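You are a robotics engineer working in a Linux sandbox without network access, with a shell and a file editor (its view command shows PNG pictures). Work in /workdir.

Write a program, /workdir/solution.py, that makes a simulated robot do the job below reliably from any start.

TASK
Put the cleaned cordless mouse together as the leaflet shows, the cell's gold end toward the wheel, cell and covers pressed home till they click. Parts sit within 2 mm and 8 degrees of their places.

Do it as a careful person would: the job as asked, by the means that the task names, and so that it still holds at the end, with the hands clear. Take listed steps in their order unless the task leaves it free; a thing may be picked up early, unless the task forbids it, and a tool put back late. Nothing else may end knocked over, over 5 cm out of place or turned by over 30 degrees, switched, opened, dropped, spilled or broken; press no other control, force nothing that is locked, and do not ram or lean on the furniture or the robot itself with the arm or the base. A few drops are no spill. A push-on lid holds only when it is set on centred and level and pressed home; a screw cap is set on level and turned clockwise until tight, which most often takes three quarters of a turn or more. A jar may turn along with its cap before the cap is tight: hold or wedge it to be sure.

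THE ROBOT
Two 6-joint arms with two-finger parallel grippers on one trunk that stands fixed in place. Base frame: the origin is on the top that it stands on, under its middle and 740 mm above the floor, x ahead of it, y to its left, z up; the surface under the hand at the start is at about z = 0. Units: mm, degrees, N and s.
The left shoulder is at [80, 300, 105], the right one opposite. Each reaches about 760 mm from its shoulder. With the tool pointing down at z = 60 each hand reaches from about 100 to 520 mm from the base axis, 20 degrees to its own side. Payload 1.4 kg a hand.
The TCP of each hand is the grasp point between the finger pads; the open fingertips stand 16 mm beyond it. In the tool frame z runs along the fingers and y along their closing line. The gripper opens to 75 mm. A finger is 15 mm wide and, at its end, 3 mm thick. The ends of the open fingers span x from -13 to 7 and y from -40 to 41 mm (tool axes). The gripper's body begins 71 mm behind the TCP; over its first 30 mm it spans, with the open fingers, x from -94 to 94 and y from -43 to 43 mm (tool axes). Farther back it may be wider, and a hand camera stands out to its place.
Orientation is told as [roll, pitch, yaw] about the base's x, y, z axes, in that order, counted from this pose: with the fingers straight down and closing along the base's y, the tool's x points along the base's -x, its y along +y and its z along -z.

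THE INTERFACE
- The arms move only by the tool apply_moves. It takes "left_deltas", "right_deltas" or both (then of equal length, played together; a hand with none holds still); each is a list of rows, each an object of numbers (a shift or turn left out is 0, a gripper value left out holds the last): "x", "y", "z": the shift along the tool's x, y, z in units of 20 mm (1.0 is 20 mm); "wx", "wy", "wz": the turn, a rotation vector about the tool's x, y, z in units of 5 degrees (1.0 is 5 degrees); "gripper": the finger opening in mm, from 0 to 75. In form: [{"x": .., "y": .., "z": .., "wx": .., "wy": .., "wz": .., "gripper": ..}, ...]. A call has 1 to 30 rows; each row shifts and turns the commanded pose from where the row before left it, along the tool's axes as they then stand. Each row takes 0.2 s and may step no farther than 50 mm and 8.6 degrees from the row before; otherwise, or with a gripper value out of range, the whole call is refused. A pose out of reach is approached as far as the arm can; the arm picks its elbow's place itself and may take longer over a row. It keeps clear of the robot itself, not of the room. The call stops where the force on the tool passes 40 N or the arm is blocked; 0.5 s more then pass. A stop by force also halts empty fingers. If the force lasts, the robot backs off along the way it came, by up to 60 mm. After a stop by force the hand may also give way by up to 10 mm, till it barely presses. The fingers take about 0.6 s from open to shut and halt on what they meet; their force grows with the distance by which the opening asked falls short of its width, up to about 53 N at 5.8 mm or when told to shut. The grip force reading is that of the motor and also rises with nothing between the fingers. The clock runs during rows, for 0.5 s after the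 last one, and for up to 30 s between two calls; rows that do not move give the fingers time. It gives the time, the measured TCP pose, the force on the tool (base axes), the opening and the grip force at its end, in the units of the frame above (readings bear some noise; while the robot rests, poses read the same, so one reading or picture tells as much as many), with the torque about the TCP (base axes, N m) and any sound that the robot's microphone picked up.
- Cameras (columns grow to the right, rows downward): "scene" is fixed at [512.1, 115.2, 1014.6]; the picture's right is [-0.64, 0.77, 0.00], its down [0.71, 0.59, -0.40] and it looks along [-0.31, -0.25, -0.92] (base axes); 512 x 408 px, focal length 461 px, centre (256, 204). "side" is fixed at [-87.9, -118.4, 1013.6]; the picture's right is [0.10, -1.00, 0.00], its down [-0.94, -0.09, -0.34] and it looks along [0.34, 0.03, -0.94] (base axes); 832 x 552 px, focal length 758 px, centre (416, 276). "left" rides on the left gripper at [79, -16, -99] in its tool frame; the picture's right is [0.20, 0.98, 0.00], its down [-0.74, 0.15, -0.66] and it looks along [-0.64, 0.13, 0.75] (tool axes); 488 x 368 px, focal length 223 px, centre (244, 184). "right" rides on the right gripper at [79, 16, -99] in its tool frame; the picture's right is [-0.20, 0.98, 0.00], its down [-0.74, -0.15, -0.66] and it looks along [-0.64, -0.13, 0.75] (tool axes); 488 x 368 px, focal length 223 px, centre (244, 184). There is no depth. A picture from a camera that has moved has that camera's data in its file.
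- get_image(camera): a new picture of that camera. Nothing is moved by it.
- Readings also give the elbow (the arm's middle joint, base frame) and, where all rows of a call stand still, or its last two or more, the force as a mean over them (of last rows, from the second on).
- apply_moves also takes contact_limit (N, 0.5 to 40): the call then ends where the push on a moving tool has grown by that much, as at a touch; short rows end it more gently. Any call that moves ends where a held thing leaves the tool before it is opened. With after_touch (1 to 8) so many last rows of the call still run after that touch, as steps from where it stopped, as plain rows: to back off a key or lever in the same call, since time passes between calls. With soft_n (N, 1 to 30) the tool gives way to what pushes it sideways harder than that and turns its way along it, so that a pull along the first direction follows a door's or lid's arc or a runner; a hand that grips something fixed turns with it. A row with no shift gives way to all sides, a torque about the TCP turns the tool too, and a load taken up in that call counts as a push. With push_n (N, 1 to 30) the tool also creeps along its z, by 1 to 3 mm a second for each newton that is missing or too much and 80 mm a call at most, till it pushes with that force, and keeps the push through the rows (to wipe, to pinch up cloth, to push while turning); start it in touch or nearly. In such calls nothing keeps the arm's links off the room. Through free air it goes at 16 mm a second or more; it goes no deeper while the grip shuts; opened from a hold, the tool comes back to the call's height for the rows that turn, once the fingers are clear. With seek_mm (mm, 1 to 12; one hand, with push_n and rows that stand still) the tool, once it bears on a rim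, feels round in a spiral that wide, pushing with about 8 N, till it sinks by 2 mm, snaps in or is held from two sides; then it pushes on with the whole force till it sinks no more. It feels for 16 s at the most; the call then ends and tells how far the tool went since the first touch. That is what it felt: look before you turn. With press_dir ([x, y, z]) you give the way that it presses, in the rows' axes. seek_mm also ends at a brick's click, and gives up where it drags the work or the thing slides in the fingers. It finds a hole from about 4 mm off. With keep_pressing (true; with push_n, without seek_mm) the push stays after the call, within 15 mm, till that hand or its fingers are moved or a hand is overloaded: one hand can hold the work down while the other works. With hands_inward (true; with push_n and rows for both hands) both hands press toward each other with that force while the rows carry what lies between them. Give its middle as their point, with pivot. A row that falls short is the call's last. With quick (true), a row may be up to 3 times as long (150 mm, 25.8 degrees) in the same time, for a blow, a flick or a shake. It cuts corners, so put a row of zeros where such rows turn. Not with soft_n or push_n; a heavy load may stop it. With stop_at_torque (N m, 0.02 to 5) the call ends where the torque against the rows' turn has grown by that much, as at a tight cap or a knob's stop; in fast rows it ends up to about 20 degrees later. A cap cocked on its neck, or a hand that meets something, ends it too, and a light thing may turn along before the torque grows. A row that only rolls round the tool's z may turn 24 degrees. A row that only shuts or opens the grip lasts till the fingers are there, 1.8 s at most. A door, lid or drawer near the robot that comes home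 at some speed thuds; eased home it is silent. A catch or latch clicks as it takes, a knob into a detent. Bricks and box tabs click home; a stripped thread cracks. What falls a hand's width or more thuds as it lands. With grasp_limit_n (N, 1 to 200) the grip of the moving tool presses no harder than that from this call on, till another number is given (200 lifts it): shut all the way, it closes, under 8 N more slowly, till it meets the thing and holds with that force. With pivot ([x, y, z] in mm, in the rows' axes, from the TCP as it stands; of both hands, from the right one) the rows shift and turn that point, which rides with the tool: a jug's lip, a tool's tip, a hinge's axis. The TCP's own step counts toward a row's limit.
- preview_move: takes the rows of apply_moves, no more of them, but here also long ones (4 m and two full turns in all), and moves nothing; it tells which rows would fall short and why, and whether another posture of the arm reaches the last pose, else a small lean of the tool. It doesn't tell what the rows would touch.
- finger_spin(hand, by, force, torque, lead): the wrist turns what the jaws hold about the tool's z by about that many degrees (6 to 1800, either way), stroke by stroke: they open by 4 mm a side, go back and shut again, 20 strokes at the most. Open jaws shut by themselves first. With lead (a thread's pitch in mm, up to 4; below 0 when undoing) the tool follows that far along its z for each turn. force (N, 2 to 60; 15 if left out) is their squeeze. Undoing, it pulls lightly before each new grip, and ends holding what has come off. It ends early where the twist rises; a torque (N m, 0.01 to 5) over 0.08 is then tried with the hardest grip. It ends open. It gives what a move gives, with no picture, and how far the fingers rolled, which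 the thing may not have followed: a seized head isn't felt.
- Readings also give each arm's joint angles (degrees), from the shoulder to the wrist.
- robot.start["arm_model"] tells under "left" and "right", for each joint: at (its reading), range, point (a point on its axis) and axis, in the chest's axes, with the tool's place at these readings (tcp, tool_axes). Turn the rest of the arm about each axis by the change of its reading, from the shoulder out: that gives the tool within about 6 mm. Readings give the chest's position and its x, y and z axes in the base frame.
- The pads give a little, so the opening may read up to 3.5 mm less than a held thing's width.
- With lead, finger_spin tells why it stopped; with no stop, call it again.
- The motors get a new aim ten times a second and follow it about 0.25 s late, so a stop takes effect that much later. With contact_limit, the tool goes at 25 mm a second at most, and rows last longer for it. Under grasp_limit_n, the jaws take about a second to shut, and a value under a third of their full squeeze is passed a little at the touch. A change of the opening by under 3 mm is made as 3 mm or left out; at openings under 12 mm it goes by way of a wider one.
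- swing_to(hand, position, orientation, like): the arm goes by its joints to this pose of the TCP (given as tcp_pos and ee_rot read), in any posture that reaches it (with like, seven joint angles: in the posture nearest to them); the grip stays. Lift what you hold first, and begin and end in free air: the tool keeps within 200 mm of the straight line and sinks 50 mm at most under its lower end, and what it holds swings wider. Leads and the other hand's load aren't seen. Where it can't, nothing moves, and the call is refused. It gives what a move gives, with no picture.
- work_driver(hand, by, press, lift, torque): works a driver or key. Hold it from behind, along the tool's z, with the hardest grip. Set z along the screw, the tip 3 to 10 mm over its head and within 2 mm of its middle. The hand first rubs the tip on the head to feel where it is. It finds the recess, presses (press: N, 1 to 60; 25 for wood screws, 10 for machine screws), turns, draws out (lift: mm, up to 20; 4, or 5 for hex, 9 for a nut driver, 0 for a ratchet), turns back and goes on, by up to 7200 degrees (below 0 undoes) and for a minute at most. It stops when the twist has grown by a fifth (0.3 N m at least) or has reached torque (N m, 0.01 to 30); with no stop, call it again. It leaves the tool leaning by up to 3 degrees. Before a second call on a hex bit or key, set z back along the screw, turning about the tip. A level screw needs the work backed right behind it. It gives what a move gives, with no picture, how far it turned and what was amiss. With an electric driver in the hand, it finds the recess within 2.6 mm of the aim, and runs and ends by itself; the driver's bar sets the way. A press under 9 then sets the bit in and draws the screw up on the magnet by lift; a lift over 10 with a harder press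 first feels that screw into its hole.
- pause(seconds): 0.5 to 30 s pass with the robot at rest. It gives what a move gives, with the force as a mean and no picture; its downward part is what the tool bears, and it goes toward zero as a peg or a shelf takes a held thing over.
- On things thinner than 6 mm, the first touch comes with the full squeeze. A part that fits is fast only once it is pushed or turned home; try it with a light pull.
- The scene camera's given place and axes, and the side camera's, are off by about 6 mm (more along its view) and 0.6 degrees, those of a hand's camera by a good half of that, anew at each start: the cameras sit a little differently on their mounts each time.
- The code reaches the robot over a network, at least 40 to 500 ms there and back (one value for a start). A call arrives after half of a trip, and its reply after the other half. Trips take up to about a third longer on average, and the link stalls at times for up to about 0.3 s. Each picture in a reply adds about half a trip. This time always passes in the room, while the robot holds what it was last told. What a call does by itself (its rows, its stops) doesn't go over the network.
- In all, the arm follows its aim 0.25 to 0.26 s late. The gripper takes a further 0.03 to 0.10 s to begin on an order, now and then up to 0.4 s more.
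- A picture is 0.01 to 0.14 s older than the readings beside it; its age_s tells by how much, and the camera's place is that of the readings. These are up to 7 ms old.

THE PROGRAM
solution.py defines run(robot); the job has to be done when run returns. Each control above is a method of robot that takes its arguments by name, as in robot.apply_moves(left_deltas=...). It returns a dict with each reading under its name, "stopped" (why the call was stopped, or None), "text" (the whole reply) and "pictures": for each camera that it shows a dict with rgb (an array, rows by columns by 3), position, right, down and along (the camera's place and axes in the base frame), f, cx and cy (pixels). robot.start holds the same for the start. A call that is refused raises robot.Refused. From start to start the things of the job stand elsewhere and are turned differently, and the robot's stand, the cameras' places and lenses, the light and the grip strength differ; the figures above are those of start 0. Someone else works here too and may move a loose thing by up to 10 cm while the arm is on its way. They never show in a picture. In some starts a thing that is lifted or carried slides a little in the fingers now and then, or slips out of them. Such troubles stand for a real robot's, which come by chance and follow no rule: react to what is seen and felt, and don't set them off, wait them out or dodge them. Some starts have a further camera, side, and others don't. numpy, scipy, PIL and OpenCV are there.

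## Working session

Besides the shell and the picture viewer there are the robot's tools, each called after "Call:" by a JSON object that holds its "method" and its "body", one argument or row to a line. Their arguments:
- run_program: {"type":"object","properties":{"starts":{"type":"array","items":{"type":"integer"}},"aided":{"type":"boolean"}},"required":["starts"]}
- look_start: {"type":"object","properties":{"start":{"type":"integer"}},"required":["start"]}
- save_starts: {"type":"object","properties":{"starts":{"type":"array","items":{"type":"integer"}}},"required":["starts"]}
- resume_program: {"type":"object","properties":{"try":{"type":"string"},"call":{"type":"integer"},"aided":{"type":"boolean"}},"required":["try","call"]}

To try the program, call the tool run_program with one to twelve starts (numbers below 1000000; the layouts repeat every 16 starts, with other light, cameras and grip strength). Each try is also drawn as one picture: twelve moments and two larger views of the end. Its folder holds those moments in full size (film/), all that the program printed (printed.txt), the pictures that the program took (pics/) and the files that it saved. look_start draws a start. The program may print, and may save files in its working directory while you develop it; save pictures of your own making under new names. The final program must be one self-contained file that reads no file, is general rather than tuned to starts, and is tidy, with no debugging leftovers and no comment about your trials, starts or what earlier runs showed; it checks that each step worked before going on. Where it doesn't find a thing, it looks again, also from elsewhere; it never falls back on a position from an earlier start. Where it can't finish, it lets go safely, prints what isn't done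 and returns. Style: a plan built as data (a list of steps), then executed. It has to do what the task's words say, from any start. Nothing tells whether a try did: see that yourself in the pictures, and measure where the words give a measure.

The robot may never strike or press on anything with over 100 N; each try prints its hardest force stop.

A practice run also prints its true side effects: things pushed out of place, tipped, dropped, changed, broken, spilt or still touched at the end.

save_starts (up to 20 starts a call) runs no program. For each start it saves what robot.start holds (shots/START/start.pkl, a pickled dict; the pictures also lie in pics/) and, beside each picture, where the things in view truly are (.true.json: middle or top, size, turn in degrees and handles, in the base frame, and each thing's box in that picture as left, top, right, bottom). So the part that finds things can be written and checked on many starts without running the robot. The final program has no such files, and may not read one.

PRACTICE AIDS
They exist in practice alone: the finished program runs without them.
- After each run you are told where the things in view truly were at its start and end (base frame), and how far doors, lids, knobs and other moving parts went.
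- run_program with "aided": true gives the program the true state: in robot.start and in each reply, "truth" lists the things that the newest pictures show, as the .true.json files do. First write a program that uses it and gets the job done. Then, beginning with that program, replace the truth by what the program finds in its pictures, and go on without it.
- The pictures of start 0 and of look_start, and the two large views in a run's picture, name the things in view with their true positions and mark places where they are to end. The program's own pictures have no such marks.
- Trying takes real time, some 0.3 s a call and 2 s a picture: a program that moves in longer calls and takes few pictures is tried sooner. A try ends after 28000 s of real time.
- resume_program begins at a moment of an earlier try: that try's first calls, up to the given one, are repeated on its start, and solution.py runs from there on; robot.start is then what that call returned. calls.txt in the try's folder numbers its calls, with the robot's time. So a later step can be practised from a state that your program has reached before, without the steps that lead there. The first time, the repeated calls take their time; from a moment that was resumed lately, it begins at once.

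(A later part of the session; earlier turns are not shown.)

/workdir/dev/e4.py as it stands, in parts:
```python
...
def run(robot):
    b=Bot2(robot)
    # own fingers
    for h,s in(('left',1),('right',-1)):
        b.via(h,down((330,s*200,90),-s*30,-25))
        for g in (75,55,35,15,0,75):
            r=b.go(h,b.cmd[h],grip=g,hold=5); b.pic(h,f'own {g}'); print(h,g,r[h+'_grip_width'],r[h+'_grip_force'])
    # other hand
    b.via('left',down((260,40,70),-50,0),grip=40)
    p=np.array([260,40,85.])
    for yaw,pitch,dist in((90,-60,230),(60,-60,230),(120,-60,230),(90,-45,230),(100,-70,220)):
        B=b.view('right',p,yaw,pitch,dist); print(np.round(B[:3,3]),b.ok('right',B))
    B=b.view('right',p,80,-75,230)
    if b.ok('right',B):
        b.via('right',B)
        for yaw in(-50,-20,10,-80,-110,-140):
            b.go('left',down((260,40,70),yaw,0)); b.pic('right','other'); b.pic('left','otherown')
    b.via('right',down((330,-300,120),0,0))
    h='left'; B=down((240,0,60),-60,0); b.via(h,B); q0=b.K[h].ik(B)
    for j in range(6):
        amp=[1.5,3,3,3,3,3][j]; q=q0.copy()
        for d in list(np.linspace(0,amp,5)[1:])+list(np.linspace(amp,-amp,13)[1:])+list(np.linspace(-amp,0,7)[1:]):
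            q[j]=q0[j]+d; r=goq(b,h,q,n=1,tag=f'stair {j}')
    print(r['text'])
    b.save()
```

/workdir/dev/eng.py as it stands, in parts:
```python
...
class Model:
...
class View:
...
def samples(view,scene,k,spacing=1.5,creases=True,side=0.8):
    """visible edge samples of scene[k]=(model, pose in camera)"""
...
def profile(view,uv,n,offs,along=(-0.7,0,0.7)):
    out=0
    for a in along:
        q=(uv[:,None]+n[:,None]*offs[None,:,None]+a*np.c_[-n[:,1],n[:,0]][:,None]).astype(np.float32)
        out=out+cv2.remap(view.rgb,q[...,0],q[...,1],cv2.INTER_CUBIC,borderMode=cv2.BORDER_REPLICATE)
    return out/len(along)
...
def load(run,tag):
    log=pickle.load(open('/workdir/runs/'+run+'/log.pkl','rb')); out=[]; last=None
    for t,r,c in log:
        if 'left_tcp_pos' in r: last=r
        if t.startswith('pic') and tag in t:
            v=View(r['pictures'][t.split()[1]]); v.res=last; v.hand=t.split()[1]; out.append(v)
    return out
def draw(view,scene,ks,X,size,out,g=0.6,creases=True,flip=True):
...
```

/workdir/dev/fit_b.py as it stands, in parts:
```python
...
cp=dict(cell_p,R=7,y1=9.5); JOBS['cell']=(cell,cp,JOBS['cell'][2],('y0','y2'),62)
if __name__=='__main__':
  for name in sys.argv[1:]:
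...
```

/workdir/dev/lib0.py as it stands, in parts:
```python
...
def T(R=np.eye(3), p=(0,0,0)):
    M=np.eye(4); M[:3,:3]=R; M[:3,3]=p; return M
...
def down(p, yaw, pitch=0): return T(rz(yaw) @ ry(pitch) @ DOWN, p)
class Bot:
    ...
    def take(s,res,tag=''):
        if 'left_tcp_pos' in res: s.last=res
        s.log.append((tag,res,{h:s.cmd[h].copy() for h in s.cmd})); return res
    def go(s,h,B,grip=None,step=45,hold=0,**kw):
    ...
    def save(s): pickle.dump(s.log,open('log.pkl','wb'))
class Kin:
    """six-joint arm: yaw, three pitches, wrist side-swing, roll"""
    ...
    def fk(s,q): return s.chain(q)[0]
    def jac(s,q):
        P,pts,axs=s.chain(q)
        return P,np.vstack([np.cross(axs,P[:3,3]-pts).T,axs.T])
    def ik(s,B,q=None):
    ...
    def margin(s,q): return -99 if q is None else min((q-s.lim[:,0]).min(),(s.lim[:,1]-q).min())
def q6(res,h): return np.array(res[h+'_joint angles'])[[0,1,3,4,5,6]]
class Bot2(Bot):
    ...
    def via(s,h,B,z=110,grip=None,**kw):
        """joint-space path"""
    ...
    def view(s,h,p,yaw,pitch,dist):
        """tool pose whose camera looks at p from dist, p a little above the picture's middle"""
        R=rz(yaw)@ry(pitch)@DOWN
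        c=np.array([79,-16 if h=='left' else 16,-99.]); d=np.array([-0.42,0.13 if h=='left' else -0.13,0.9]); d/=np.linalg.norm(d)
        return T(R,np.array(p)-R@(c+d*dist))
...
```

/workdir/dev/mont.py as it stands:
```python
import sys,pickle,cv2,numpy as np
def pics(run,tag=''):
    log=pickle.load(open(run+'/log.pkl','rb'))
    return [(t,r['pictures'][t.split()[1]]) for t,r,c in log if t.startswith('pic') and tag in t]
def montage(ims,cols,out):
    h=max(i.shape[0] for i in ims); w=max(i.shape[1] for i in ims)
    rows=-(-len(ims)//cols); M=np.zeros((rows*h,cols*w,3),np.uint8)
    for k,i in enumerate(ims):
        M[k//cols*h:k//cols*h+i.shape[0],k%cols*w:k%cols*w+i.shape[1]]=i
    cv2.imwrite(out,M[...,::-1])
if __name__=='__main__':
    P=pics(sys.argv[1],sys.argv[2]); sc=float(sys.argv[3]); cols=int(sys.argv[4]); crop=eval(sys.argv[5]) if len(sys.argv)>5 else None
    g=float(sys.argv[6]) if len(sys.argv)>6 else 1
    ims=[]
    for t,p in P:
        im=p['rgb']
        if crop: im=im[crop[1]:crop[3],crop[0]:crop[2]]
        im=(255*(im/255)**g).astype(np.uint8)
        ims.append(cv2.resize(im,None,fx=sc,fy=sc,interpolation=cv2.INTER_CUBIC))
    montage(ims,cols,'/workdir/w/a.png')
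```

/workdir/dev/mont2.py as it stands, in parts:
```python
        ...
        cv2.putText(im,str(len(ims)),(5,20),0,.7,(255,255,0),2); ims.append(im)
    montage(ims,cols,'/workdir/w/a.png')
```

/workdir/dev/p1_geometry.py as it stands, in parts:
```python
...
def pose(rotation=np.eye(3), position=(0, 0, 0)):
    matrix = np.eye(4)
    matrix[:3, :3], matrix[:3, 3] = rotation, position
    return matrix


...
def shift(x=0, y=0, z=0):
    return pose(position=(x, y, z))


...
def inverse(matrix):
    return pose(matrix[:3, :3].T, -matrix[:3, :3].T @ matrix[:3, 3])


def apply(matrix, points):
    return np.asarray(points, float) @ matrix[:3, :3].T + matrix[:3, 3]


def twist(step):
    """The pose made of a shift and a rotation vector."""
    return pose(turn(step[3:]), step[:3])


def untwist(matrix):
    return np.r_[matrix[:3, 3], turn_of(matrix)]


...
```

```bash
cd /workdir/dev; export OMP_NUM_THREADS=1 OPENBLAS_NUM_THREADS=1; python3 - <<'EOF'
exec(open('lib0.py').read())
import glob
np.set_printoptions(precision=1,suppress=True,linewidth=250)
log=pickle.load(open(sorted(glob.glob('../runs/*/log.pkl'))[-1],'rb'))
for j in range(6):
    R=[r for t,r,c in log if t==f'stair {j}']
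    c=np.array([r['qcmd'][j] for r in R]); m=np.array([q6(r,'left')[j] for r in R])
    print(j,'step',round(c[2]-c[1],2),'moved',' '.join(f'{x*10:.0f}' for x in np.diff(m)))
    print('  err',' '.join(f'{x*10:.0f}' for x in m-c))
np.set_printoptions(precision=2)
for t in dict.fromkeys(t for t,r,c in log if t.startswith('app')):
    E=np.array([q6(r,'left')-r['qcmd'] for tt,r,c in log if tt==t]); print(t,E.mean(0),E.std(0))
EOF
```

```text
0 step -0.14 moved -6 -2 -2 -1 -2 -1 -1 -3 0 -2 -2 0 -3 -1 0 -2 -2 -2 0 -3 3 1 0 0 1 1 2 1 1 2 2 1 3 1 1 3 0 3 1 0 -25 8
  err -3 5 5 4 5 4 5 5 3 5 4 4 5 4 4 5 5 4 4 5 3 -3 -3 -4 -6 -6 -7 -6 -6 -7 -6 -6 -6 -5 -5 -5 -4 -5 -4 -4 -6 5 -5
1 step -0.22 moved -1 0 0 -1 -2 -2 0 -5 0 -1 -6 0 0 -5 -1 -1 -2 -5 -4 -3 0 1 0 0 0 0 0 0 5 0 5 0 0 6 0 3 4 0 5 1 -31 -1
  err -11 10 12 14 16 16 16 18 15 18 19 15 17 20 17 18 19 19 17 15 14 0 -1 -3 -6 -8 -10 -12 -14 -12 -14 -11 -13 -16 -12 -14 -13 -11 -14 -11 -12 13 -16
2 step -0.17 moved 0 -4 -1 1 -1 -3 -2 0 -4 -4 0 0 -1 -1 -1 -4 -1 0 -4 0 1 0 0 0 2 0 3 3 3 1 0 2 2 4 0 0 3 0 2 4 -27 8
  err -9 8 6 7 9 10 9 9 10 8 6 8 9 10 11 12 9 10 12 9 11 1 -1 -2 -4 -4 -5 -4 -3 -2 -2 -4 -4 -4 -1 -3 -5 -4 -5 -5 -3 14 0
3 step -0.17 moved 2 -1 0 1 -4 0 -2 -1 0 -3 -1 -1 -2 -2 -4 0 -1 0 -5 -1 0 0 1 0 0 3 1 0 3 0 3 1 1 2 0 3 0 2 3 1 -22 0
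  err -15 5 5 7 10 8 9 9 10 12 10 11 12 12 11 9 11 12 13 10 11 -0 -2 -3 -4 -6 -5 -6 -7 -6 -8 -7 -7 -8 -8 -10 -8 -10 -10 -9 -9 13 -9
4 step -0.17 moved -1 -1 -5 0 0 -5 0 0 -5 -1 0 -3 -1 0 -5 -1 0 -4 -1 0 1 1 0 0 0 3 0 3 0 3 3 1 0 3 2 1 0 2 3 0 -24 2
  err -9 8 9 6 7 9 6 7 9 6 7 8 7 8 10 6 7 9 7 7 9 -1 -2 -3 -5 -7 -6 -7 -6 -8 -7 -5 -6 -8 -7 -6 -7 -9 -8 -7 -9 11 -9
5 step -0.17 moved 2 0 -3 -3 0 -2 -3 0 -2 -3 0 -2 -2 -2 -2 -2 -1 -2 0 -3 1 0 1 0 1 1 1 2 2 3 1 3 0 2 0 2 1 3 2 1 -21 -3
  err -12 7 9 8 7 8 8 7 9 8 7 9 9 8 8 8 8 8 8 10 8 -2 -3 -4 -6 -6 -7 -8 -8 -7 -6 -7 -6 -7 -7 -9 -9 -9 -8 -8 -9 14 -11
app 1 3 1 [-0.26 -1.23 -0.27  0.83 -0.95 -1.01] [0.16 0.17 0.13 0.16 0.24 0.09]
app 1 3 -1 [ 0.45  1.56  1.04 -0.93  1.06  1.21] [0.18 0.18 0.2  0.22 0.16 0.21]
app 1 5 1 [-0.27 -0.76 -0.86  1.47 -1.21 -1.36] [0.09 0.32 0.34 0.17 0.07 0.14]
app 1 5 -1 [ 0.19  1.62  0.4  -1.15  1.19  1.12] [0.13 0.18 0.42 0.29 0.15 0.26]
app 3 3 1 [-0.31 -1.06 -1.01  1.16 -0.84 -0.85] [0.12 0.14 0.17 0.13 0.03 0.05]
app 3 3 -1 [ 0.41  1.86  0.8  -0.74  0.89  0.9 ] [0.07 0.22 0.25 0.11 0.11 0.13]
app 3 5 1 [-0.26 -0.89 -0.87  1.24 -0.91 -0.9 ] [0.09 0.19 0.3  0.22 0.19 0.11]
app 3 5 -1 [ 0.35  1.37  0.51 -0.88  1.07  1.17] [0.1  0.27 0.27 0.18 0.14 0.12]
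app 8 3 1 [-0.45 -1.05 -1.22  1.1  -0.87 -0.72] [0.14 0.16 0.13 0.11 0.09 0.12]
app 8 3 -1 [ 0.61  1.79  0.62 -0.54  0.69  0.95] [0.09 0.23 0.29 0.24 0.07 0.15]
app 8 5 1 [-0.37 -1.11 -1.11  1.13 -0.84 -0.68] [0.07 0.17 0.25 0.12 0.07 0.13]
app 8 5 -1 [ 0.69  1.9   0.33 -0.41  0.77  1.14] [0.06 0.16 0.18 0.08 0.04 0.15]
```

```bash
cd /workdir/dev; export OMP_NUM_THREADS=1 OPENBLAS_NUM_THREADS=1; cat > fit_f.py <<'EOF'
from eng import *
import glob
DOWN = np.diag([-1.0, 1.0, -1.0])
def tool(r,h): return pose(Rotation.from_euler('xyz',r[h+'_ee_rot'],degrees=True).as_matrix()@DOWN,r[h+'_tcp_pos'])
ZS=[16,12,0,-15,-30,-45,-55]
par={}
for z,x0,x1,i,t in zip(ZS,[-5,-8,-13,-21,-33,-55,-80],[3,4,7,10,13,16,18],[0,0,0,.5,1,1.5,2],[2,3,4,8,13,20,24]):
    par.update({f'a{z}':x0,f'b{z}':x1,f'i{z}':i,f't{z}':t,f'u{z}':min(t,15)})
def build(p,w):
    sec=[[(p[f'a{z}'],p[f'i{z}'],z),(p[f'b{z}'],p[f'i{z}'],z),(p[f'b{z}'],p[f't{z}'],z),(p[f'a{z}'],p[f'u{z}'],z)] for z in ZS]
    return [((np.array(a+b,float)+[0,w/2,0])*[1,s,1],'finger') for s in(1,-1) for a,b in zip(sec,sec[1:])]
def meas(view,S,reach):
    offs=np.arange(-reach*4-2,reach*4+3)/4; pr=profile(view,S['uv'],S['n'],offs).mean(2)
    sgn=np.where(S['a']==0,-1,1)[:,None]; g=(pr[:,4:]-pr[:,:-4])*sgn; offs=offs[2:-2]
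    pk=np.zeros_like(g); pk[:,1:-1]=np.where((g[:,1:-1]>=g[:,:-2])&(g[:,1:-1]>g[:,2:]),g[:,1:-1],0)
    dark=np.minimum(pr[:,4:],pr[:,:-4])<0.6*np.percentile(view.rgb.mean(2),70)
    k=np.clip((pk*dark*np.exp(-.5*(offs/reach)**2)).argmax(1),1,len(offs)-2); I=np.arange(len(k))
    l,c,r=g[I,k-1],g[I,k],g[I,k+1]
    return offs[k]+.25*np.clip(.5*(l-r)/np.minimum(l-2*c+r,-1e-6),-1,1),np.clip((pk[I,k]-4)/12,0,1)*dark[I,k]
V=[];G=[]
def add(v,w,M,sp,g=None):
    if g is None: G.append(dict(M=M.copy(),M0=M.copy(),sp=sp)); g=len(G)-1
    v.w=w; v.g=g; V.append(v); return g
for h in('left','right'):
    g=None
    for v in [v for v in load('009_start4','own') if v.hand==h][:7]:
        g=add(v,v.res[h+'_grip_width'],inverse(v.read)@tool(v.res,h),(2.5,.35),g)
for v in [v for v in load('009_start4','other') if v.hand=='right']:
    add(v,40,inverse(v.read)@tool(v.res,'left'),(10,3)); v.other=True
for f in sorted(glob.glob('../shots/*/start.pkl')):
    s=pickle.load(open(f,'rb'))
    for h in('left','right'):
        v=View(s['pictures'][h]); v.hand=h; add(v,75,inverse(v.read)@tool(s,h),(2.5,.35))
def coarse(v):
    m=Model(build(par,v.w)); M=G[v.g]['M']; S=samples(v,[(m,M)],0,2,False); lum=cv2.GaussianBlur(v.rgb.mean(2),(0,0),1.2)
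    n=S['n']*np.where(S['a']==0,-1,1)[:,None]; best=(-1e9,)
    for dx in range(-16,17):
        for dy in range(-16,17):
            f=lambda q:lum[np.clip(q[:,1].round().astype(int)+dy,0,367),np.clip(q[:,0].round().astype(int)+dx,0,487)]
            best=max(best,(np.tanh((f(S['uv']+2*n)-f(S['uv']-2*n))/25).sum(),dx,dy))
    G[v.g]['M']=shift(best[1]*M[2,3]/v.f,best[2]*M[2,3]/v.f)@M
if __name__=='__main__':
    seen=set()
    for v in V:
        if v.g not in seen: coarse(v); seen.add(v.g)
    p0=dict(par); F=[k for k in par if k not in('i12',)]
    for reach in (8,6,5,4,3,3,2,2,1.5):
        cache={}; data=[]
        for v in V:
            w=round(v.w)
            if w not in cache:
                m=Model(build(par,w)); cache[w]=m,[(np.vstack([p for p,_ in build({**par,k:par[k]+.01},w)])-m.points)/.01 for k in F]
            m,dP=cache[w]; M=G[v.g]['M']; S=samples(v,[(m,M)],0,1.5,False); d,wt=meas(v,S,reach); t=S['t'][:,None]
            X=m.points[S['i']]*(1-t)+m.points[S['j']]*t; P=apply(M,X); wt=wt*(X[:,2]>-54)
            if hasattr(v,'other'): wt=wt*5*(S['uv'][:,0]>186)*(S['uv'][:,0]<298)*(X[:,2]>-42)
            A=(np.c_[S['n'],-(S['n']*P[:,:2]).sum(1)/P[:,2]]*v.f/P[:,2:])@M[:3,:3]
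            data.append((np.c_[A,np.radians(np.cross(X,A)),np.array([(A*(D[S['i']]*(1-t)+D[S['j']]*t)).sum(1) for D in dP]).T],d,wt))
        n=len(G); x=np.zeros(6*n+len(F))
        for it in range(5):
            H=np.zeros((len(x),)*2); g=np.zeros(len(x)); rs=[]
            for k,gr in enumerate(G):
                idx=np.r_[6*k:6*k+6]; W=1/np.repeat(gr['sp'],3)**2.; H[idx,idx]+=W; g[idx]+=W*untwist(inverse(gr['M'])@gr['M0'])
            for v,(J,d,wt) in zip(V,data):
                idx=np.r_[6*v.g:6*v.g+6,6*n:len(x)]; r=d-J@x[idx]; s=max(.35,reach/3*.75**it); w=wt/(1+(r/s)**2)**2/s**2/10
                H[np.ix_(idx,idx)]+=J.T@(J*w[:,None]); g[idx]+=J.T@(w*d); rs.append(np.median(abs(r[wt>.5])))
            for i,k in enumerate(F): s=3 if k[0]!='i' else 1; H[6*n+i,6*n+i]+=1/s**2; g[6*n+i]+=(p0[k]-par[k])/s**2
            x=np.linalg.solve(H,g)
        for k,gr in enumerate(G): gr['M']=gr['M']@twist(x[6*k:6*k+6])
        for i,k in enumerate(F): par[k]+=x[6*n+i]
    sd=dict(zip(F,np.sqrt(np.diag(np.linalg.inv(H)))[6*n:]))
    print(np.round(rs[:24],2),np.max(rs))
    for z in ZS: print(z,[f'{c}={par[c+str(z)]:.2f}({sd.get(c+str(z),0):.2f})' for c in 'abitu'])
    E=np.array([untwist(inverse(g['M0'])@g['M']) for g in G]); print(E[:8].round(1),E[8::2].mean(0).round(2),E[9::2].mean(0).round(2),E[8:].std(0).round(2))
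    pickle.dump((par,G),open('finger.pkl','wb'))
    from mont import montage
    montage([draw(v,[(Model(build(par,v.w)),G[v.g]['M'])],[0],apply(G[v.g]['M'],[0,0,-15]),110,400,creases=False,flip=False) for v in [V[i] for i in(0,3,4,8,14,15,16,17,18,19,30,31)]],4,'/workdir/w/a.png')
EOF
time python3 fit_f.py
```

```text
[0.11 0.1  0.09 0.13 1.17 0.09 0.1  0.07 0.07 0.05 0.08 0.39 0.08 0.05
 0.06 0.08 0.06 0.05 0.06 0.07 0.09 0.08 0.07 0.12] 1.1732890483315996
16 ['a=-5.08(0.56)', 'b=1.66(1.01)', 'i=1.32(0.36)', 't=2.22(1.14)', 'u=1.55(0.16)']
12 ['a=-4.58(0.33)', 'b=7.23(0.30)', 'i=0.00(0.00)', 't=2.59(0.06)', 'u=2.29(0.35)']
0 ['a=-15.62(0.36)', 'b=6.94(0.31)', 'i=0.03(0.05)', 't=4.95(0.09)', 'u=4.46(0.29)']
-15 ['a=-29.00(0.35)', 'b=7.15(0.30)', 'i=0.87(0.04)', 't=7.58(0.08)', 'u=7.46(0.26)']
-30 ['a=-42.31(0.37)', 'b=7.13(0.31)', 'i=1.75(0.05)', 't=13.94(0.12)', 'u=14.18(0.34)']
-45 ['a=-56.57(0.53)', 'b=7.06(0.32)', 'i=2.80(0.08)', 't=20.29(0.13)', 'u=21.15(0.56)']
-55 ['a=-77.14(2.61)', 'b=12.90(1.33)', 'i=4.42(0.36)', 't=22.47(1.83)', 'u=15.00(3.00)']
[[ -1.2   2.9   4.4   0.3   0.2   0.2]
 [ -2.7  -0.8   7.9   0.2  -0.    0.1]
 [  4.2   9.2 -11.1  -3.1  -3.5   1.9]
 [ -0.8   3.3 -10.6  -0.6  -4.7   0.8]
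 [ -4.8   4.8 -11.5   2.2  -4.1   0.6]
 [  9.6   9.2 -10.7  -3.7  -2.6   3.2]
 [ 12.6   3.   -7.7  -4.2  -0.9   3.3]
 [ 10.9  -4.2  -9.3  -3.7   2.6   3.8]] [-0.75  0.13  1.06 -0.02  0.02  0.01] [ 0.    0.24  1.88 -0.04 -0.01 -0.03] [2.57 2.04 3.24 0.16 0.14 0.12]
real	0m15.074s
user	0m14.629s
sys	0m0.334s
```

View /workdir/w/a.png

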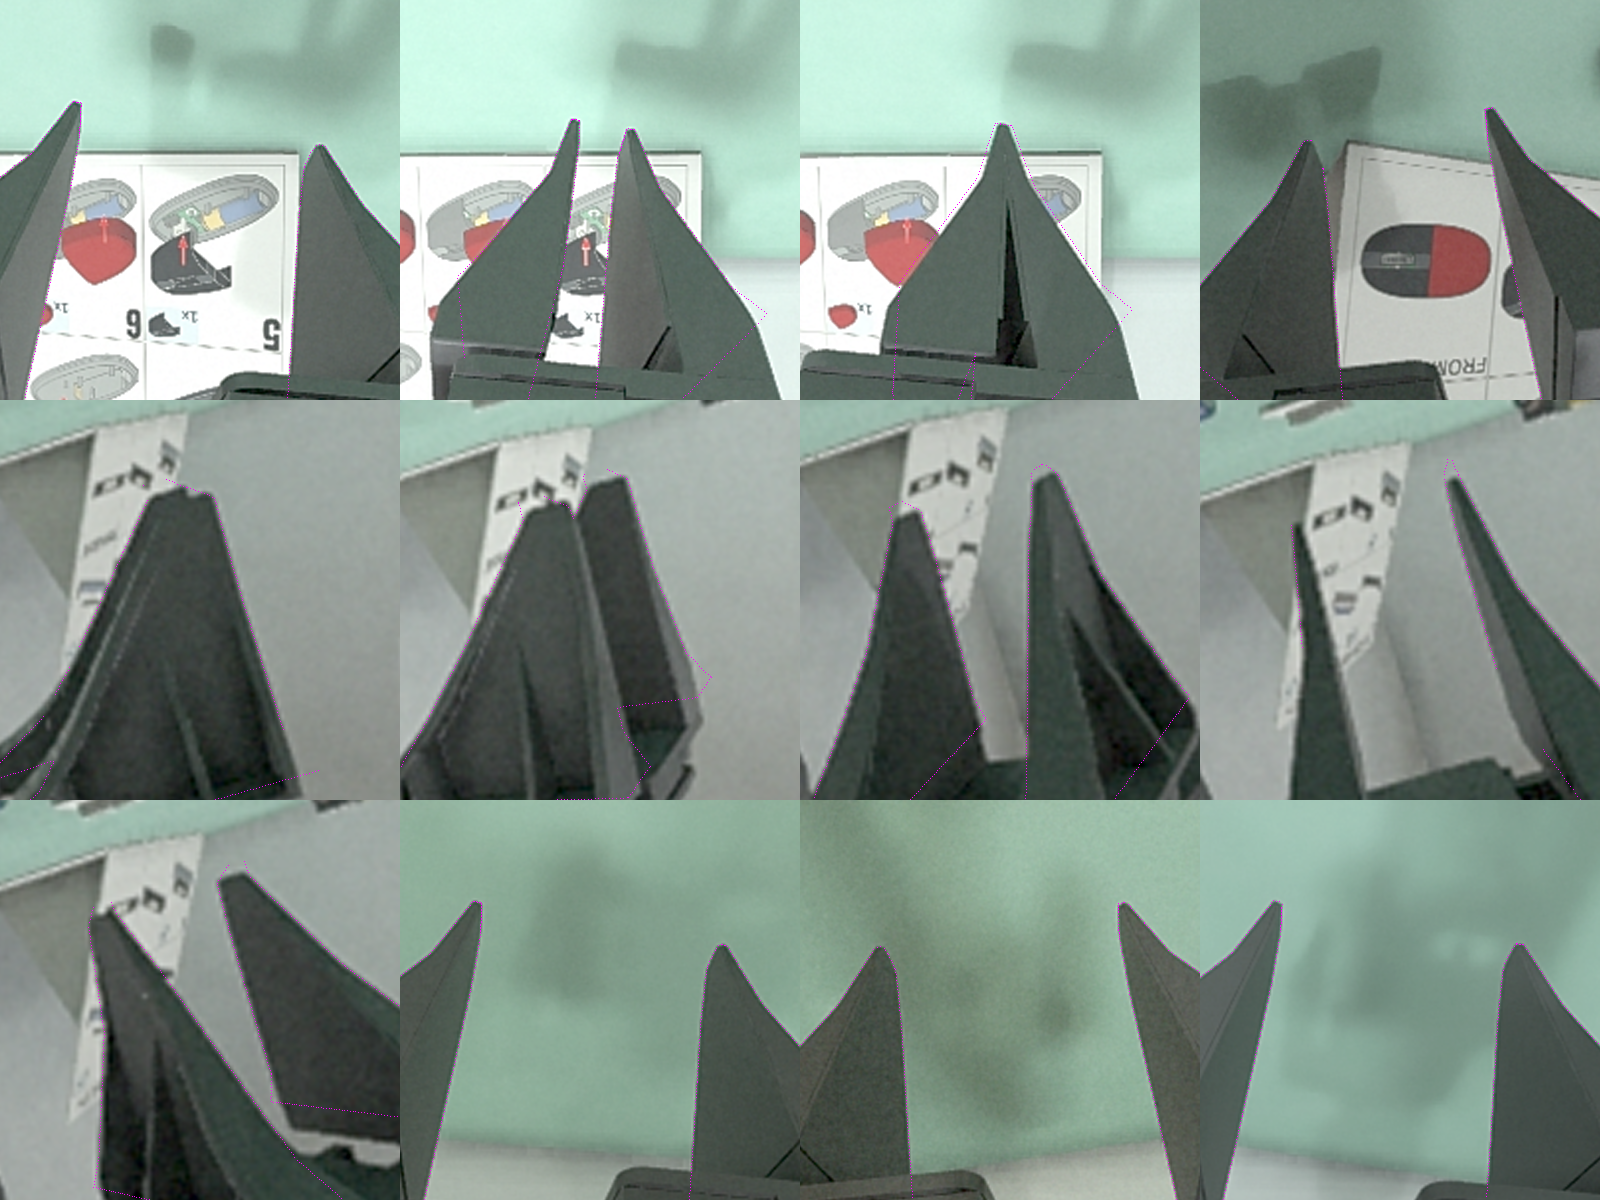

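```bash
cd /workdir/dev; export OMP_NUM_THREADS=1 OPENBLAS_NUM_THREADS=1; python3 - <<'EOF'
s=open('fit_f.py').read()
a=s.index('ZS=[16'); b=s.index('def meas')
s=s[:a]+'''par=dict(x1=7.,z0=14.,a0=-4.,c=1.,t0=2.5,zi=4.,zk=-12.,tk=7.5,ak=-28.,ze=-45.,te=21.,ae=-58.,ie=2.8,i0=0.)
def build(p,w):
    g=type('P',(),p); li=lambda z,a,b:a+(b-a)*(z-g.z0)/(g.zk-g.z0)
    S=[(g.z0,g.a0+g.c,g.x1-g.c,0,g.t0-.2),(g.z0-1.5,li(g.z0-1.5,g.a0,g.ak),g.x1,0,li(g.z0-1.5,g.t0,g.tk)),(g.zi,li(g.zi,g.a0,g.ak),g.x1,0,li(g.zi,g.t0,g.tk)),(g.zk,g.ak,g.x1,g.ie*(g.zk-g.zi)/(g.ze-g.zi),g.tk),(g.ze,g.ae,g.x1,g.ie,g.te)]
    sec=[[(x,y+g.i0,z) for x in(a,b) for y in(i,t)] for z,a,b,i,t in S]
    return [((np.array(a,float)+[0,w/2,0])*[1,s,1],'finger') for s in(1,-1) for a in (sum(sec[:4],[]),sum(sec[3:],[]))]
'''+s[b:]
s=s.replace("        g=add(v,v.res","        if v.res[h+'_grip_width']>5: g=add(v,v.res").replace("X[:,2]>-54","X[:,2]>-42").replace("not in('i12',)","not in('ze',)").replace("    for z in ZS: print(z,[f'{c}={par[c+str(z)]:.2f}({sd.get(c+str(z),0):.2f})' for c in 'abitu'])","    print([f'{c}={par[c]:.2f}({sd.get(c,0):.2f})' for c in par])").replace("(0,3,4,8,14,15,16,17,18,19,30,31)","(0,3,12,13,14,15,16,17)")
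open('fit_f.py','w').write(s)
EOF
time python3 fit_f.py
```

```text
[0.09 0.1  0.08 0.12 0.08 0.09 0.06 0.07 0.06 0.08 0.07 0.06 0.09 0.07
 0.06 0.07 0.05 0.07 0.08 0.07 0.08 0.1  0.06 0.07] 0.12620252657211148
['x1=6.74(0.32)', 'z0=14.85(0.34)', 'a0=-4.47(0.35)', 'c=0.99(0.23)', 't0=2.38(0.05)', 'zi=0.23(0.58)', 'zk=-12.73(0.35)', 'tk=7.33(0.06)', 'ak=-29.06(0.37)', 'ze=-45.00(0.00)', 'te=20.86(0.15)', 'ae=-58.06(0.52)', 'ie=2.70(0.06)', 'i0=0.13(0.05)']
[[ -0.9   3.    2.7   0.3   0.2   0.2]
 [ -2.4  -0.8   6.2   0.2  -0.    0.1]
 [  7.6  13.3 -13.5  -3.2  -3.1   2.6]
 [ -2.5  -0.4   0.1  -0.8  -3.9   1.4]
 [ -6.4  10.6 -13.3   1.6  -4.3   0.7]
 [ 10.9   9.5 -13.   -4.4  -1.2   3.4]
 [ 13.2   2.7 -11.5  -4.4   1.7   3.3]
 [ 13.   -5.2 -11.4  -3.2   3.8   3.3]] [-0.44  0.13 -0.61 -0.04  0.01 -0.01] [ 0.43  0.23  0.37 -0.02 -0.    0.  ] [2.56 2.04 3.35 0.16 0.14 0.11]
real	0m11.116s
user	0m10.934s
sys	0m0.160s
```

View /workdir/w/a.png

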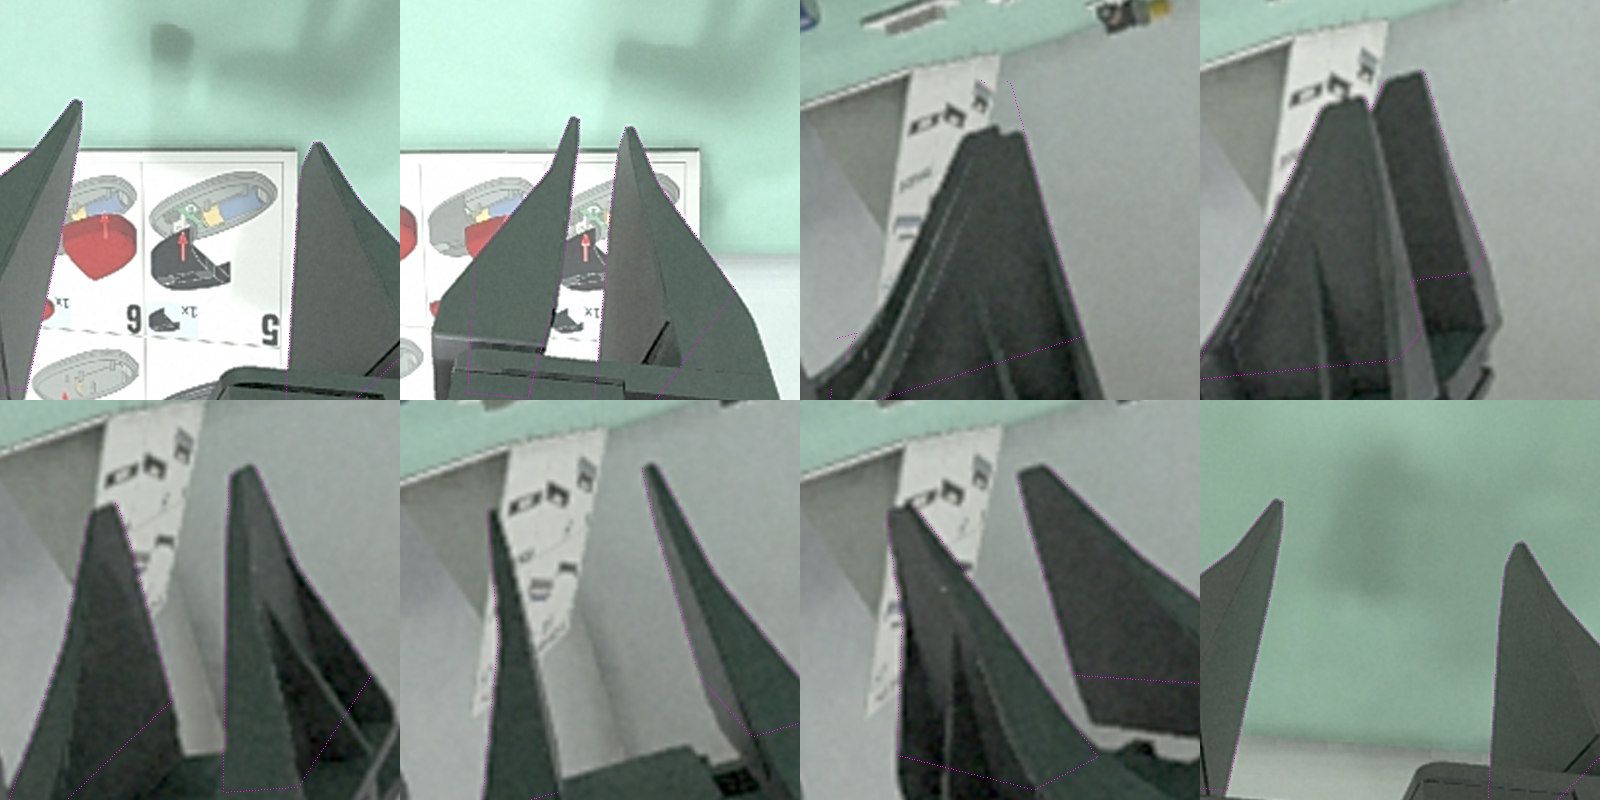

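```bash
cd /workdir/dev; export OMP_NUM_THREADS=1 OPENBLAS_NUM_THREADS=1; python3 - <<'EOF'
exec(open('lib0.py').read())
np.set_printoptions(precision=2,suppress=True,linewidth=250)
log=pickle.load(open('../runs/010_start4/log.pkl','rb'))
S=pickle.load(open('../shots/4/start.pkl','rb')); K=Kin(S['arm_model']['left'],np.array(S['chest position']))
E=[];Tq=[]
for t,r,c in log:
    if 'qcmd' in r:
        q=q6(r,'left'); P,J=K.jac(q); J[:3]/=1000
        Tq.append(J.T@np.r_[r['left_force'],r['left_torque']]); E.append(np.radians(q-r['qcmd']))
E=np.array(E);Tq=np.array(Tq)
for j in range(6):
    p=np.polyfit(E[:,j],Tq[:,j],1); print(j,p,np.std(Tq[:,j]-np.polyval(p,E[:,j])).round(3),Tq[:,j].min().round(2),Tq[:,j].max().round(2))
from mont import *
ims=[pickle.load(open(f'../shots/{n}/start.pkl','rb'))['pictures']['scene']['rgb'] for n in(2,8,9,11,12,15)]
montage(ims,3,'/workdir/w/a.png')
import json,glob
for n in (0,1,2,3,4,37,6,7,8,9,10,11,12,13,14,15):
    T={}
    for f in glob.glob(f'../shots/{n}/pics/*.true.json'):
        d=json.load(open(f)); d=d if isinstance(d,list) else d.get('things',d)
        for t in d: T[t['name']+(' 2' if t['centre'][1]>440 else '')]=t
    print(n,' '.join(f"{k.split()[-1][:4] if k!='button cover' and k!='palm cover' else k[:4]}({t['centre'][0]:.0f},{t['centre'][1]:.0f},{t['yaw']:.0f})" for k,t in sorted(T.items()) if not k.endswith(' 2')))
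EOF
```

```text
0 [12.7   0.01] 0.189 -0.57 0.6
1 [8.68 0.02] 0.243 -0.8 0.76
2 [17.5   0.07] 0.336 -1.17 1.27
3 [3.14 0.06] 0.282 -0.9 0.98
4 [-0.22 -0.01] 0.098 -0.33 0.26
5 [2.39 0.  ] 0.034 -0.12 0.12
0 butt(237,-216,116) rest(268,80,-90) leaf(570,-262,-87) boar(192,-316,-93) shel(265,178,-116) whee(285,-147,2) palm(274,-318,163) cell(198,-60,-169) hold(318,5,-90)
1 butt(376,-58,5) rest(268,280,-90) leaf(606,52,-94) boar(235,119,-179) shel(414,114,15) whee(265,-25,175) palm(173,-168,-126) cell(231,351,-73) hold(318,205,-90)
2 butt(314,-258,-168) rest(268,80,-90) leaf(567,-209,-91) boar(162,19,-104) shel(354,-154,-46) whee(189,176,12) palm(171,-345,-121) cell(49,-79,7) hold(318,5,-90)
3 butt(357,-104,-161) rest(268,280,-90) leaf(596,17,-96) boar(208,-94,15) shel(278,72,-178) whee(166,41,65) palm(285,-233,48) cell(383,21,-104) hold(318,205,-90)
4 butt(332,-63,149) rest(268,280,-90) leaf(550,-4,-98) boar(167,295,85) shel(232,-50,178) whee(191,83,69) palm(280,-232,-111) cell(321,42,-95) hold(318,205,-90)
37 butt(292,141,-73) rest(168,280,-90) leaf(476,15,-84) boar(172,137,-119) shel(262,-134,168) whee(231,24,-141) palm(143,-88,-67) cell(323,34,-8) hold(218,205,-90)
6 butt(131,-97,95) rest(218,230,-90) leaf(539,-46,-87) boar(123,96,-6) shel(370,165,8) whee(272,-113,-92) palm(290,-215,-53) cell(289,78,-71) hold(268,155,-90)
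7 butt(114,6,-133) rest(218,280,-90) leaf(557,70,-91) boar(188,162,-103) shel(205,-246,57) whee(192,-40,97) palm(368,0,179) cell(280,48,66) hold(268,205,-90)
8 butt(168,212,-113) rest(268,230,-90) leaf(599,23,-91) boar(461,182,124) shel(204,-49,173) whee(323,61,-102) palm(308,-151,135) cell(374,159,10) hold(318,155,-90)
9 butt(359,118,-3) rest(268,280,-90) leaf(586,52,-79) boar(341,29,-15) shel(161,-16,-100) whee(255,158,88) palm(207,-126,-36) cell(346,290,20) hold(318,205,-90)
10 butt(81,135,-135) rest(268,280,-90) leaf(575,33,-87) boar(354,133,162) shel(149,-34,-164) whee(301,23,137) palm(245,-75,-160) cell(139,321,174) hold(318,205,-90)
11 butt(327,-147,-126) rest(218,130,-90) leaf(535,-33,-79) boar(120,-230,-122) shel(189,-41,-84) whee(216,-214,-62) palm(167,-375,-140) cell(338,15,-51) hold(268,55,-90)
12 butt(333,106,156) rest(218,330,-90) leaf(499,14,-94) boar(187,141,-171) shel(158,21,-129) whee(248,134,124) palm(61,-121,-156) cell(162,260,-97) hold(268,255,-90)
13 butt(127,-182,-8) rest(218,230,-90) leaf(525,37,-96) boar(341,-147,43) shel(255,-35,-25) whee(348,104,159) palm(291,-232,-136) cell(215,322,-58) hold(268,155,-90)
14 butt(154,-128,63) rest(268,230,-90) leaf(593,-109,-94) boar(101,-10,-134) shel(88,131,170) whee(247,91,-167) palm(320,-112,-177) cell(284,-22,61) hold(318,155,-90)
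15 butt(193,-30,56) rest(268,80,-90) leaf(609,-199,-84) boar(438,-169,-7) shel(180,-224,153) whee(323,177,-68) palm(295,-200,77) cell(320,-94,45) hold(318,5,-90)
```

View /workdir/w/a.png

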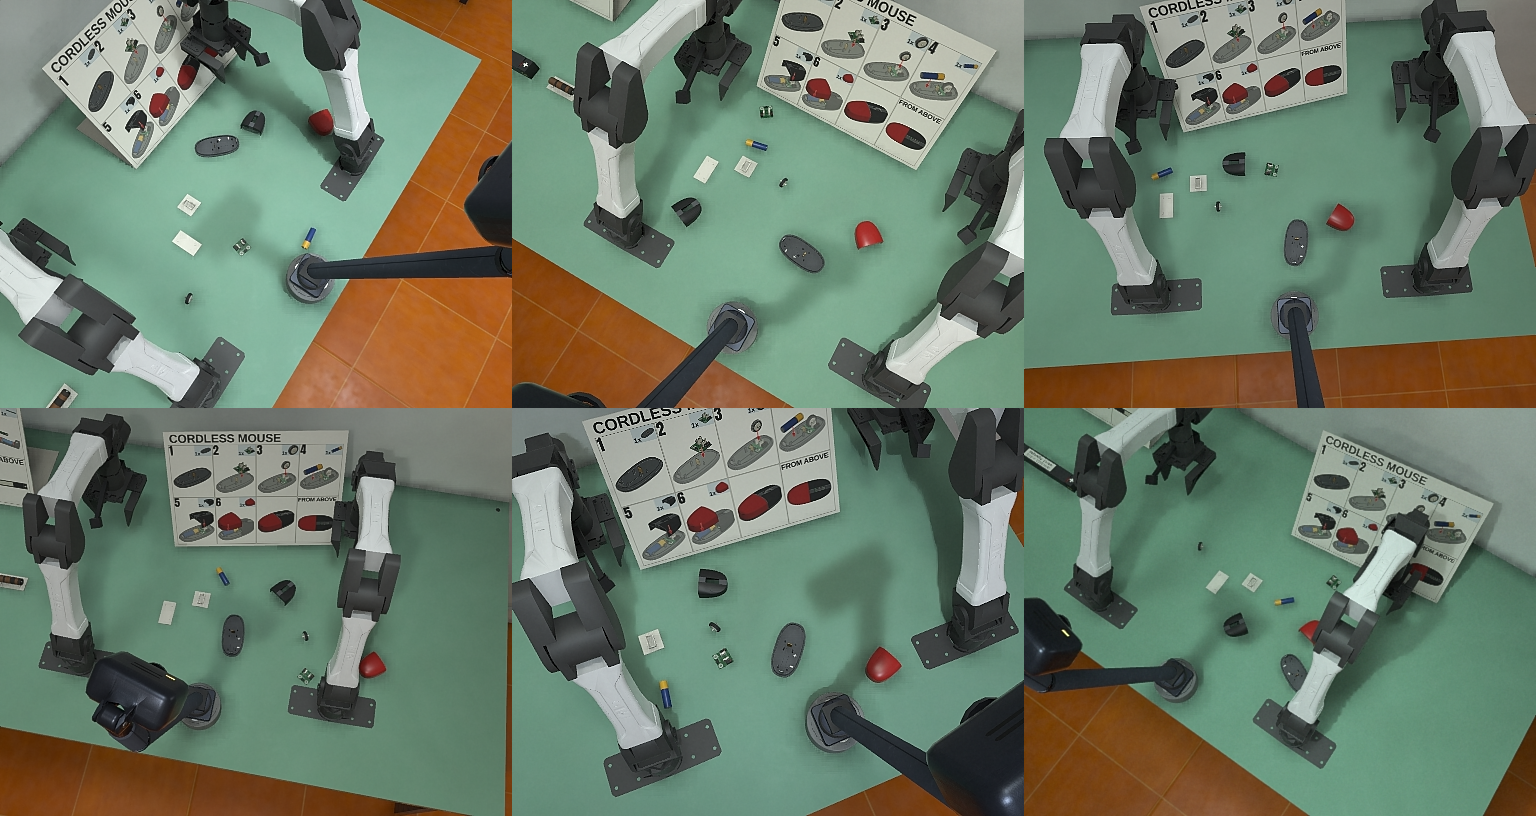

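```bash
cd /workdir/dev; df -h /workdir | tail -1; python3 -c "
import pickle
for n in 'shell3 board3 wheel3 cell4 palm4 button4'.split(): print(n,{k:round(float(v),2) for k,v in pickle.load(open(n+'.pkl','rb'))[0].items()})
"; cat > e6.py <<'EOF'
def goq(b,h,qs,tag='q',**kw):
    rows=[]
    for q in qs:
        B=b.K[h].fk(q); rows+=b.rows(b.cmd[h],B); b.cmd[h]=B
    r=b.take(b.r.apply_moves(**{h+'_deltas':rows+[{},{}]},**kw),tag); r['qcmd']=np.array(q); return r
def run(robot):
    b=Bot2(robot); h='left'; k=b.K[h]
    b.via('right',down((280,-300,130),0,0)); b.via('right',down((60,-540,130),-90,0))
    B=down((380,260,30),50,0); b.via(h,B,grip=0)
    for z in (20,10,0,-5,-10,-15,-20,-25,-30,-35):
        r=goq(b,h,[k.ik(down((380,260,z),50,0))],'press'); print(z,r['left_tcp_pos'],r['left_force'],r['left_torque'],np.round(q6(r,h)-r['qcmd'],1))
    for dx,dy in((8,0),(16,0),(0,0),(-8,0),(-16,0),(0,0),(0,8),(0,16),(0,0),(0,-8),(0,-16),(0,0)):
        r=goq(b,h,[k.ik(down((380+dx,260+dy,-35),50,0))],'press')
    print(r['text'])
    r=goq(b,h,[k.ik(down((380,260,z),50,0)) for z in(0,40,20,10)],'up')
    r=b.take(robot.apply_moves(left_deltas=[{}]*15,push_n=20),'push'); print(r['text'])
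    r=b.take(robot.apply_moves(left_deltas=[{'z':-1},{'z':-1},{}]),'push'); print(r['left_tcp_pos'],r['left_ee_rot'])
    B=down((300,200,110),-20,0)
    r=b.take(robot.swing_to(hand='left',position=[300,200,110],orientation=[0,0,-20])); b.cmd[h]=B; print(r['text'][:300])
    b.go(h,B,grip=75,hold=4)
    rng=np.random.default_rng(1); out=[]; qa=k.ik(B)
    while len(out)<300:
        if len(out)%2: p=(rng.uniform(30,150),rng.uniform(-130,150),20)
        else: a=rng.uniform(-1.7,0.7); rr=rng.uniform(80,200); p=(60+rr*np.cos(a),300+rr*np.sin(a),20)
        P=down(p,rng.uniform(-180,180),rng.uniform(-30,30)); q=k.ik(P)
        if k.margin(q)<2: continue
        qs=[qa+(q-qa)*t for t in np.linspace(0,1,16)]; Ps=[k.fk(x) for x in qs]
        r=robot.preview_move(left_deltas=[b.rows(x,y,n=1)[0] for x,y in zip(Ps,Ps[1:])]); out.append((qs,r['text']))
    pickle.dump(out,open('guard.pkl','wb')); print(out[0][1],out[1][1],list(r))
    b.save()
EOF
cat lib0.py e6.py > ../solution.py
```

```text
/dev/vda        252G  1.7G   80G   3% /
shell3 {'a': 27.0, 'b': 54.0, 'e': 2.61, 'ch': 0.94, 'z0': 1.47, 'zf': 4.93, 'lo': 2.49, 'lh': 4.64, 'li': 4.63, 'lz': 9.86, 'px': 9.95, 'py': 12.04, 'pr': 1.45, 'pz': 9.52, 'pz2': 12.18, 'pr2': 0.47, 'gy0': 6.0, 'gy1': 6.97, 'gx': 4.55, 'gz': 18.88, 'sy0': -48.28, 'sy1': -47.53, 'sx': 4.49, 'sz': 18.85, 'cx0': 7.56, 'cx1': 10.04, 'c1': -2.96, 'c2': -38.01, 'cw': 2.02, 'cz': 15.33, 'plx': 14.99, 'ply': -8.14, 'pll': 3.09, 'plw': 0.71, 'mx': 14.85, 'my': -30.37, 'ml': 2.86, 'mw': 1.36}
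board3 {'w': 15.0, 'y0': -15.0, 'y1': 14.91, 't': 1.43, 'rx': 10.06, 'ry': -10.08, 'R': 4.28, 'r': 2.17, 'cx': 3.95, 'cy0': -13.97, 'cy1': -9.19, 'cz': 3.62, 'fx0': 4.63, 'fx1': 7.89, 'fy0': -1.5, 'fy1': 9.47, 'fz': 11.87, 'fz1': 13.73, 'fz2': 15.92, 'n0': 1.95, 'n1': 3.97, 'fx2': 6.01, 'sx0': 9.35, 'sx1': 14.47, 'sy0': 1.07, 'sy1': 12.89, 'sz': 7.22, 'bx': 11.94, 'by': 9.63}
wheel3 {'R': 12.0, 'w': 3.46, 'R2': 10.83, 'w2': 2.03, 'h': 8.52, 'ar': 1.5, 'al': 8.49}
cell4 {'R': 6.89, 'y0': -25.0, 'y1': 9.27, 'y2': 24.0, 'y3': 25.87, 'nr': 2.39, 'sr': 5.15}
palm4 {'t': 2.01, 'wall': 17.0, 'H': 29.07, 'm': 2.74, 'k': 0.55, 'my': 3.31, 'ky': 0.58, 'g': 0.21}
button4 {'t': 1.98, 'wall': 16.63, 'H': 29.43, 'm': 2.44, 'k': 0.48, 'h1': -0.03, 'q': 0.55, 'g': 0.18, 'sx': 5.27, 's0': 12.98, 's1': 39.49}
```

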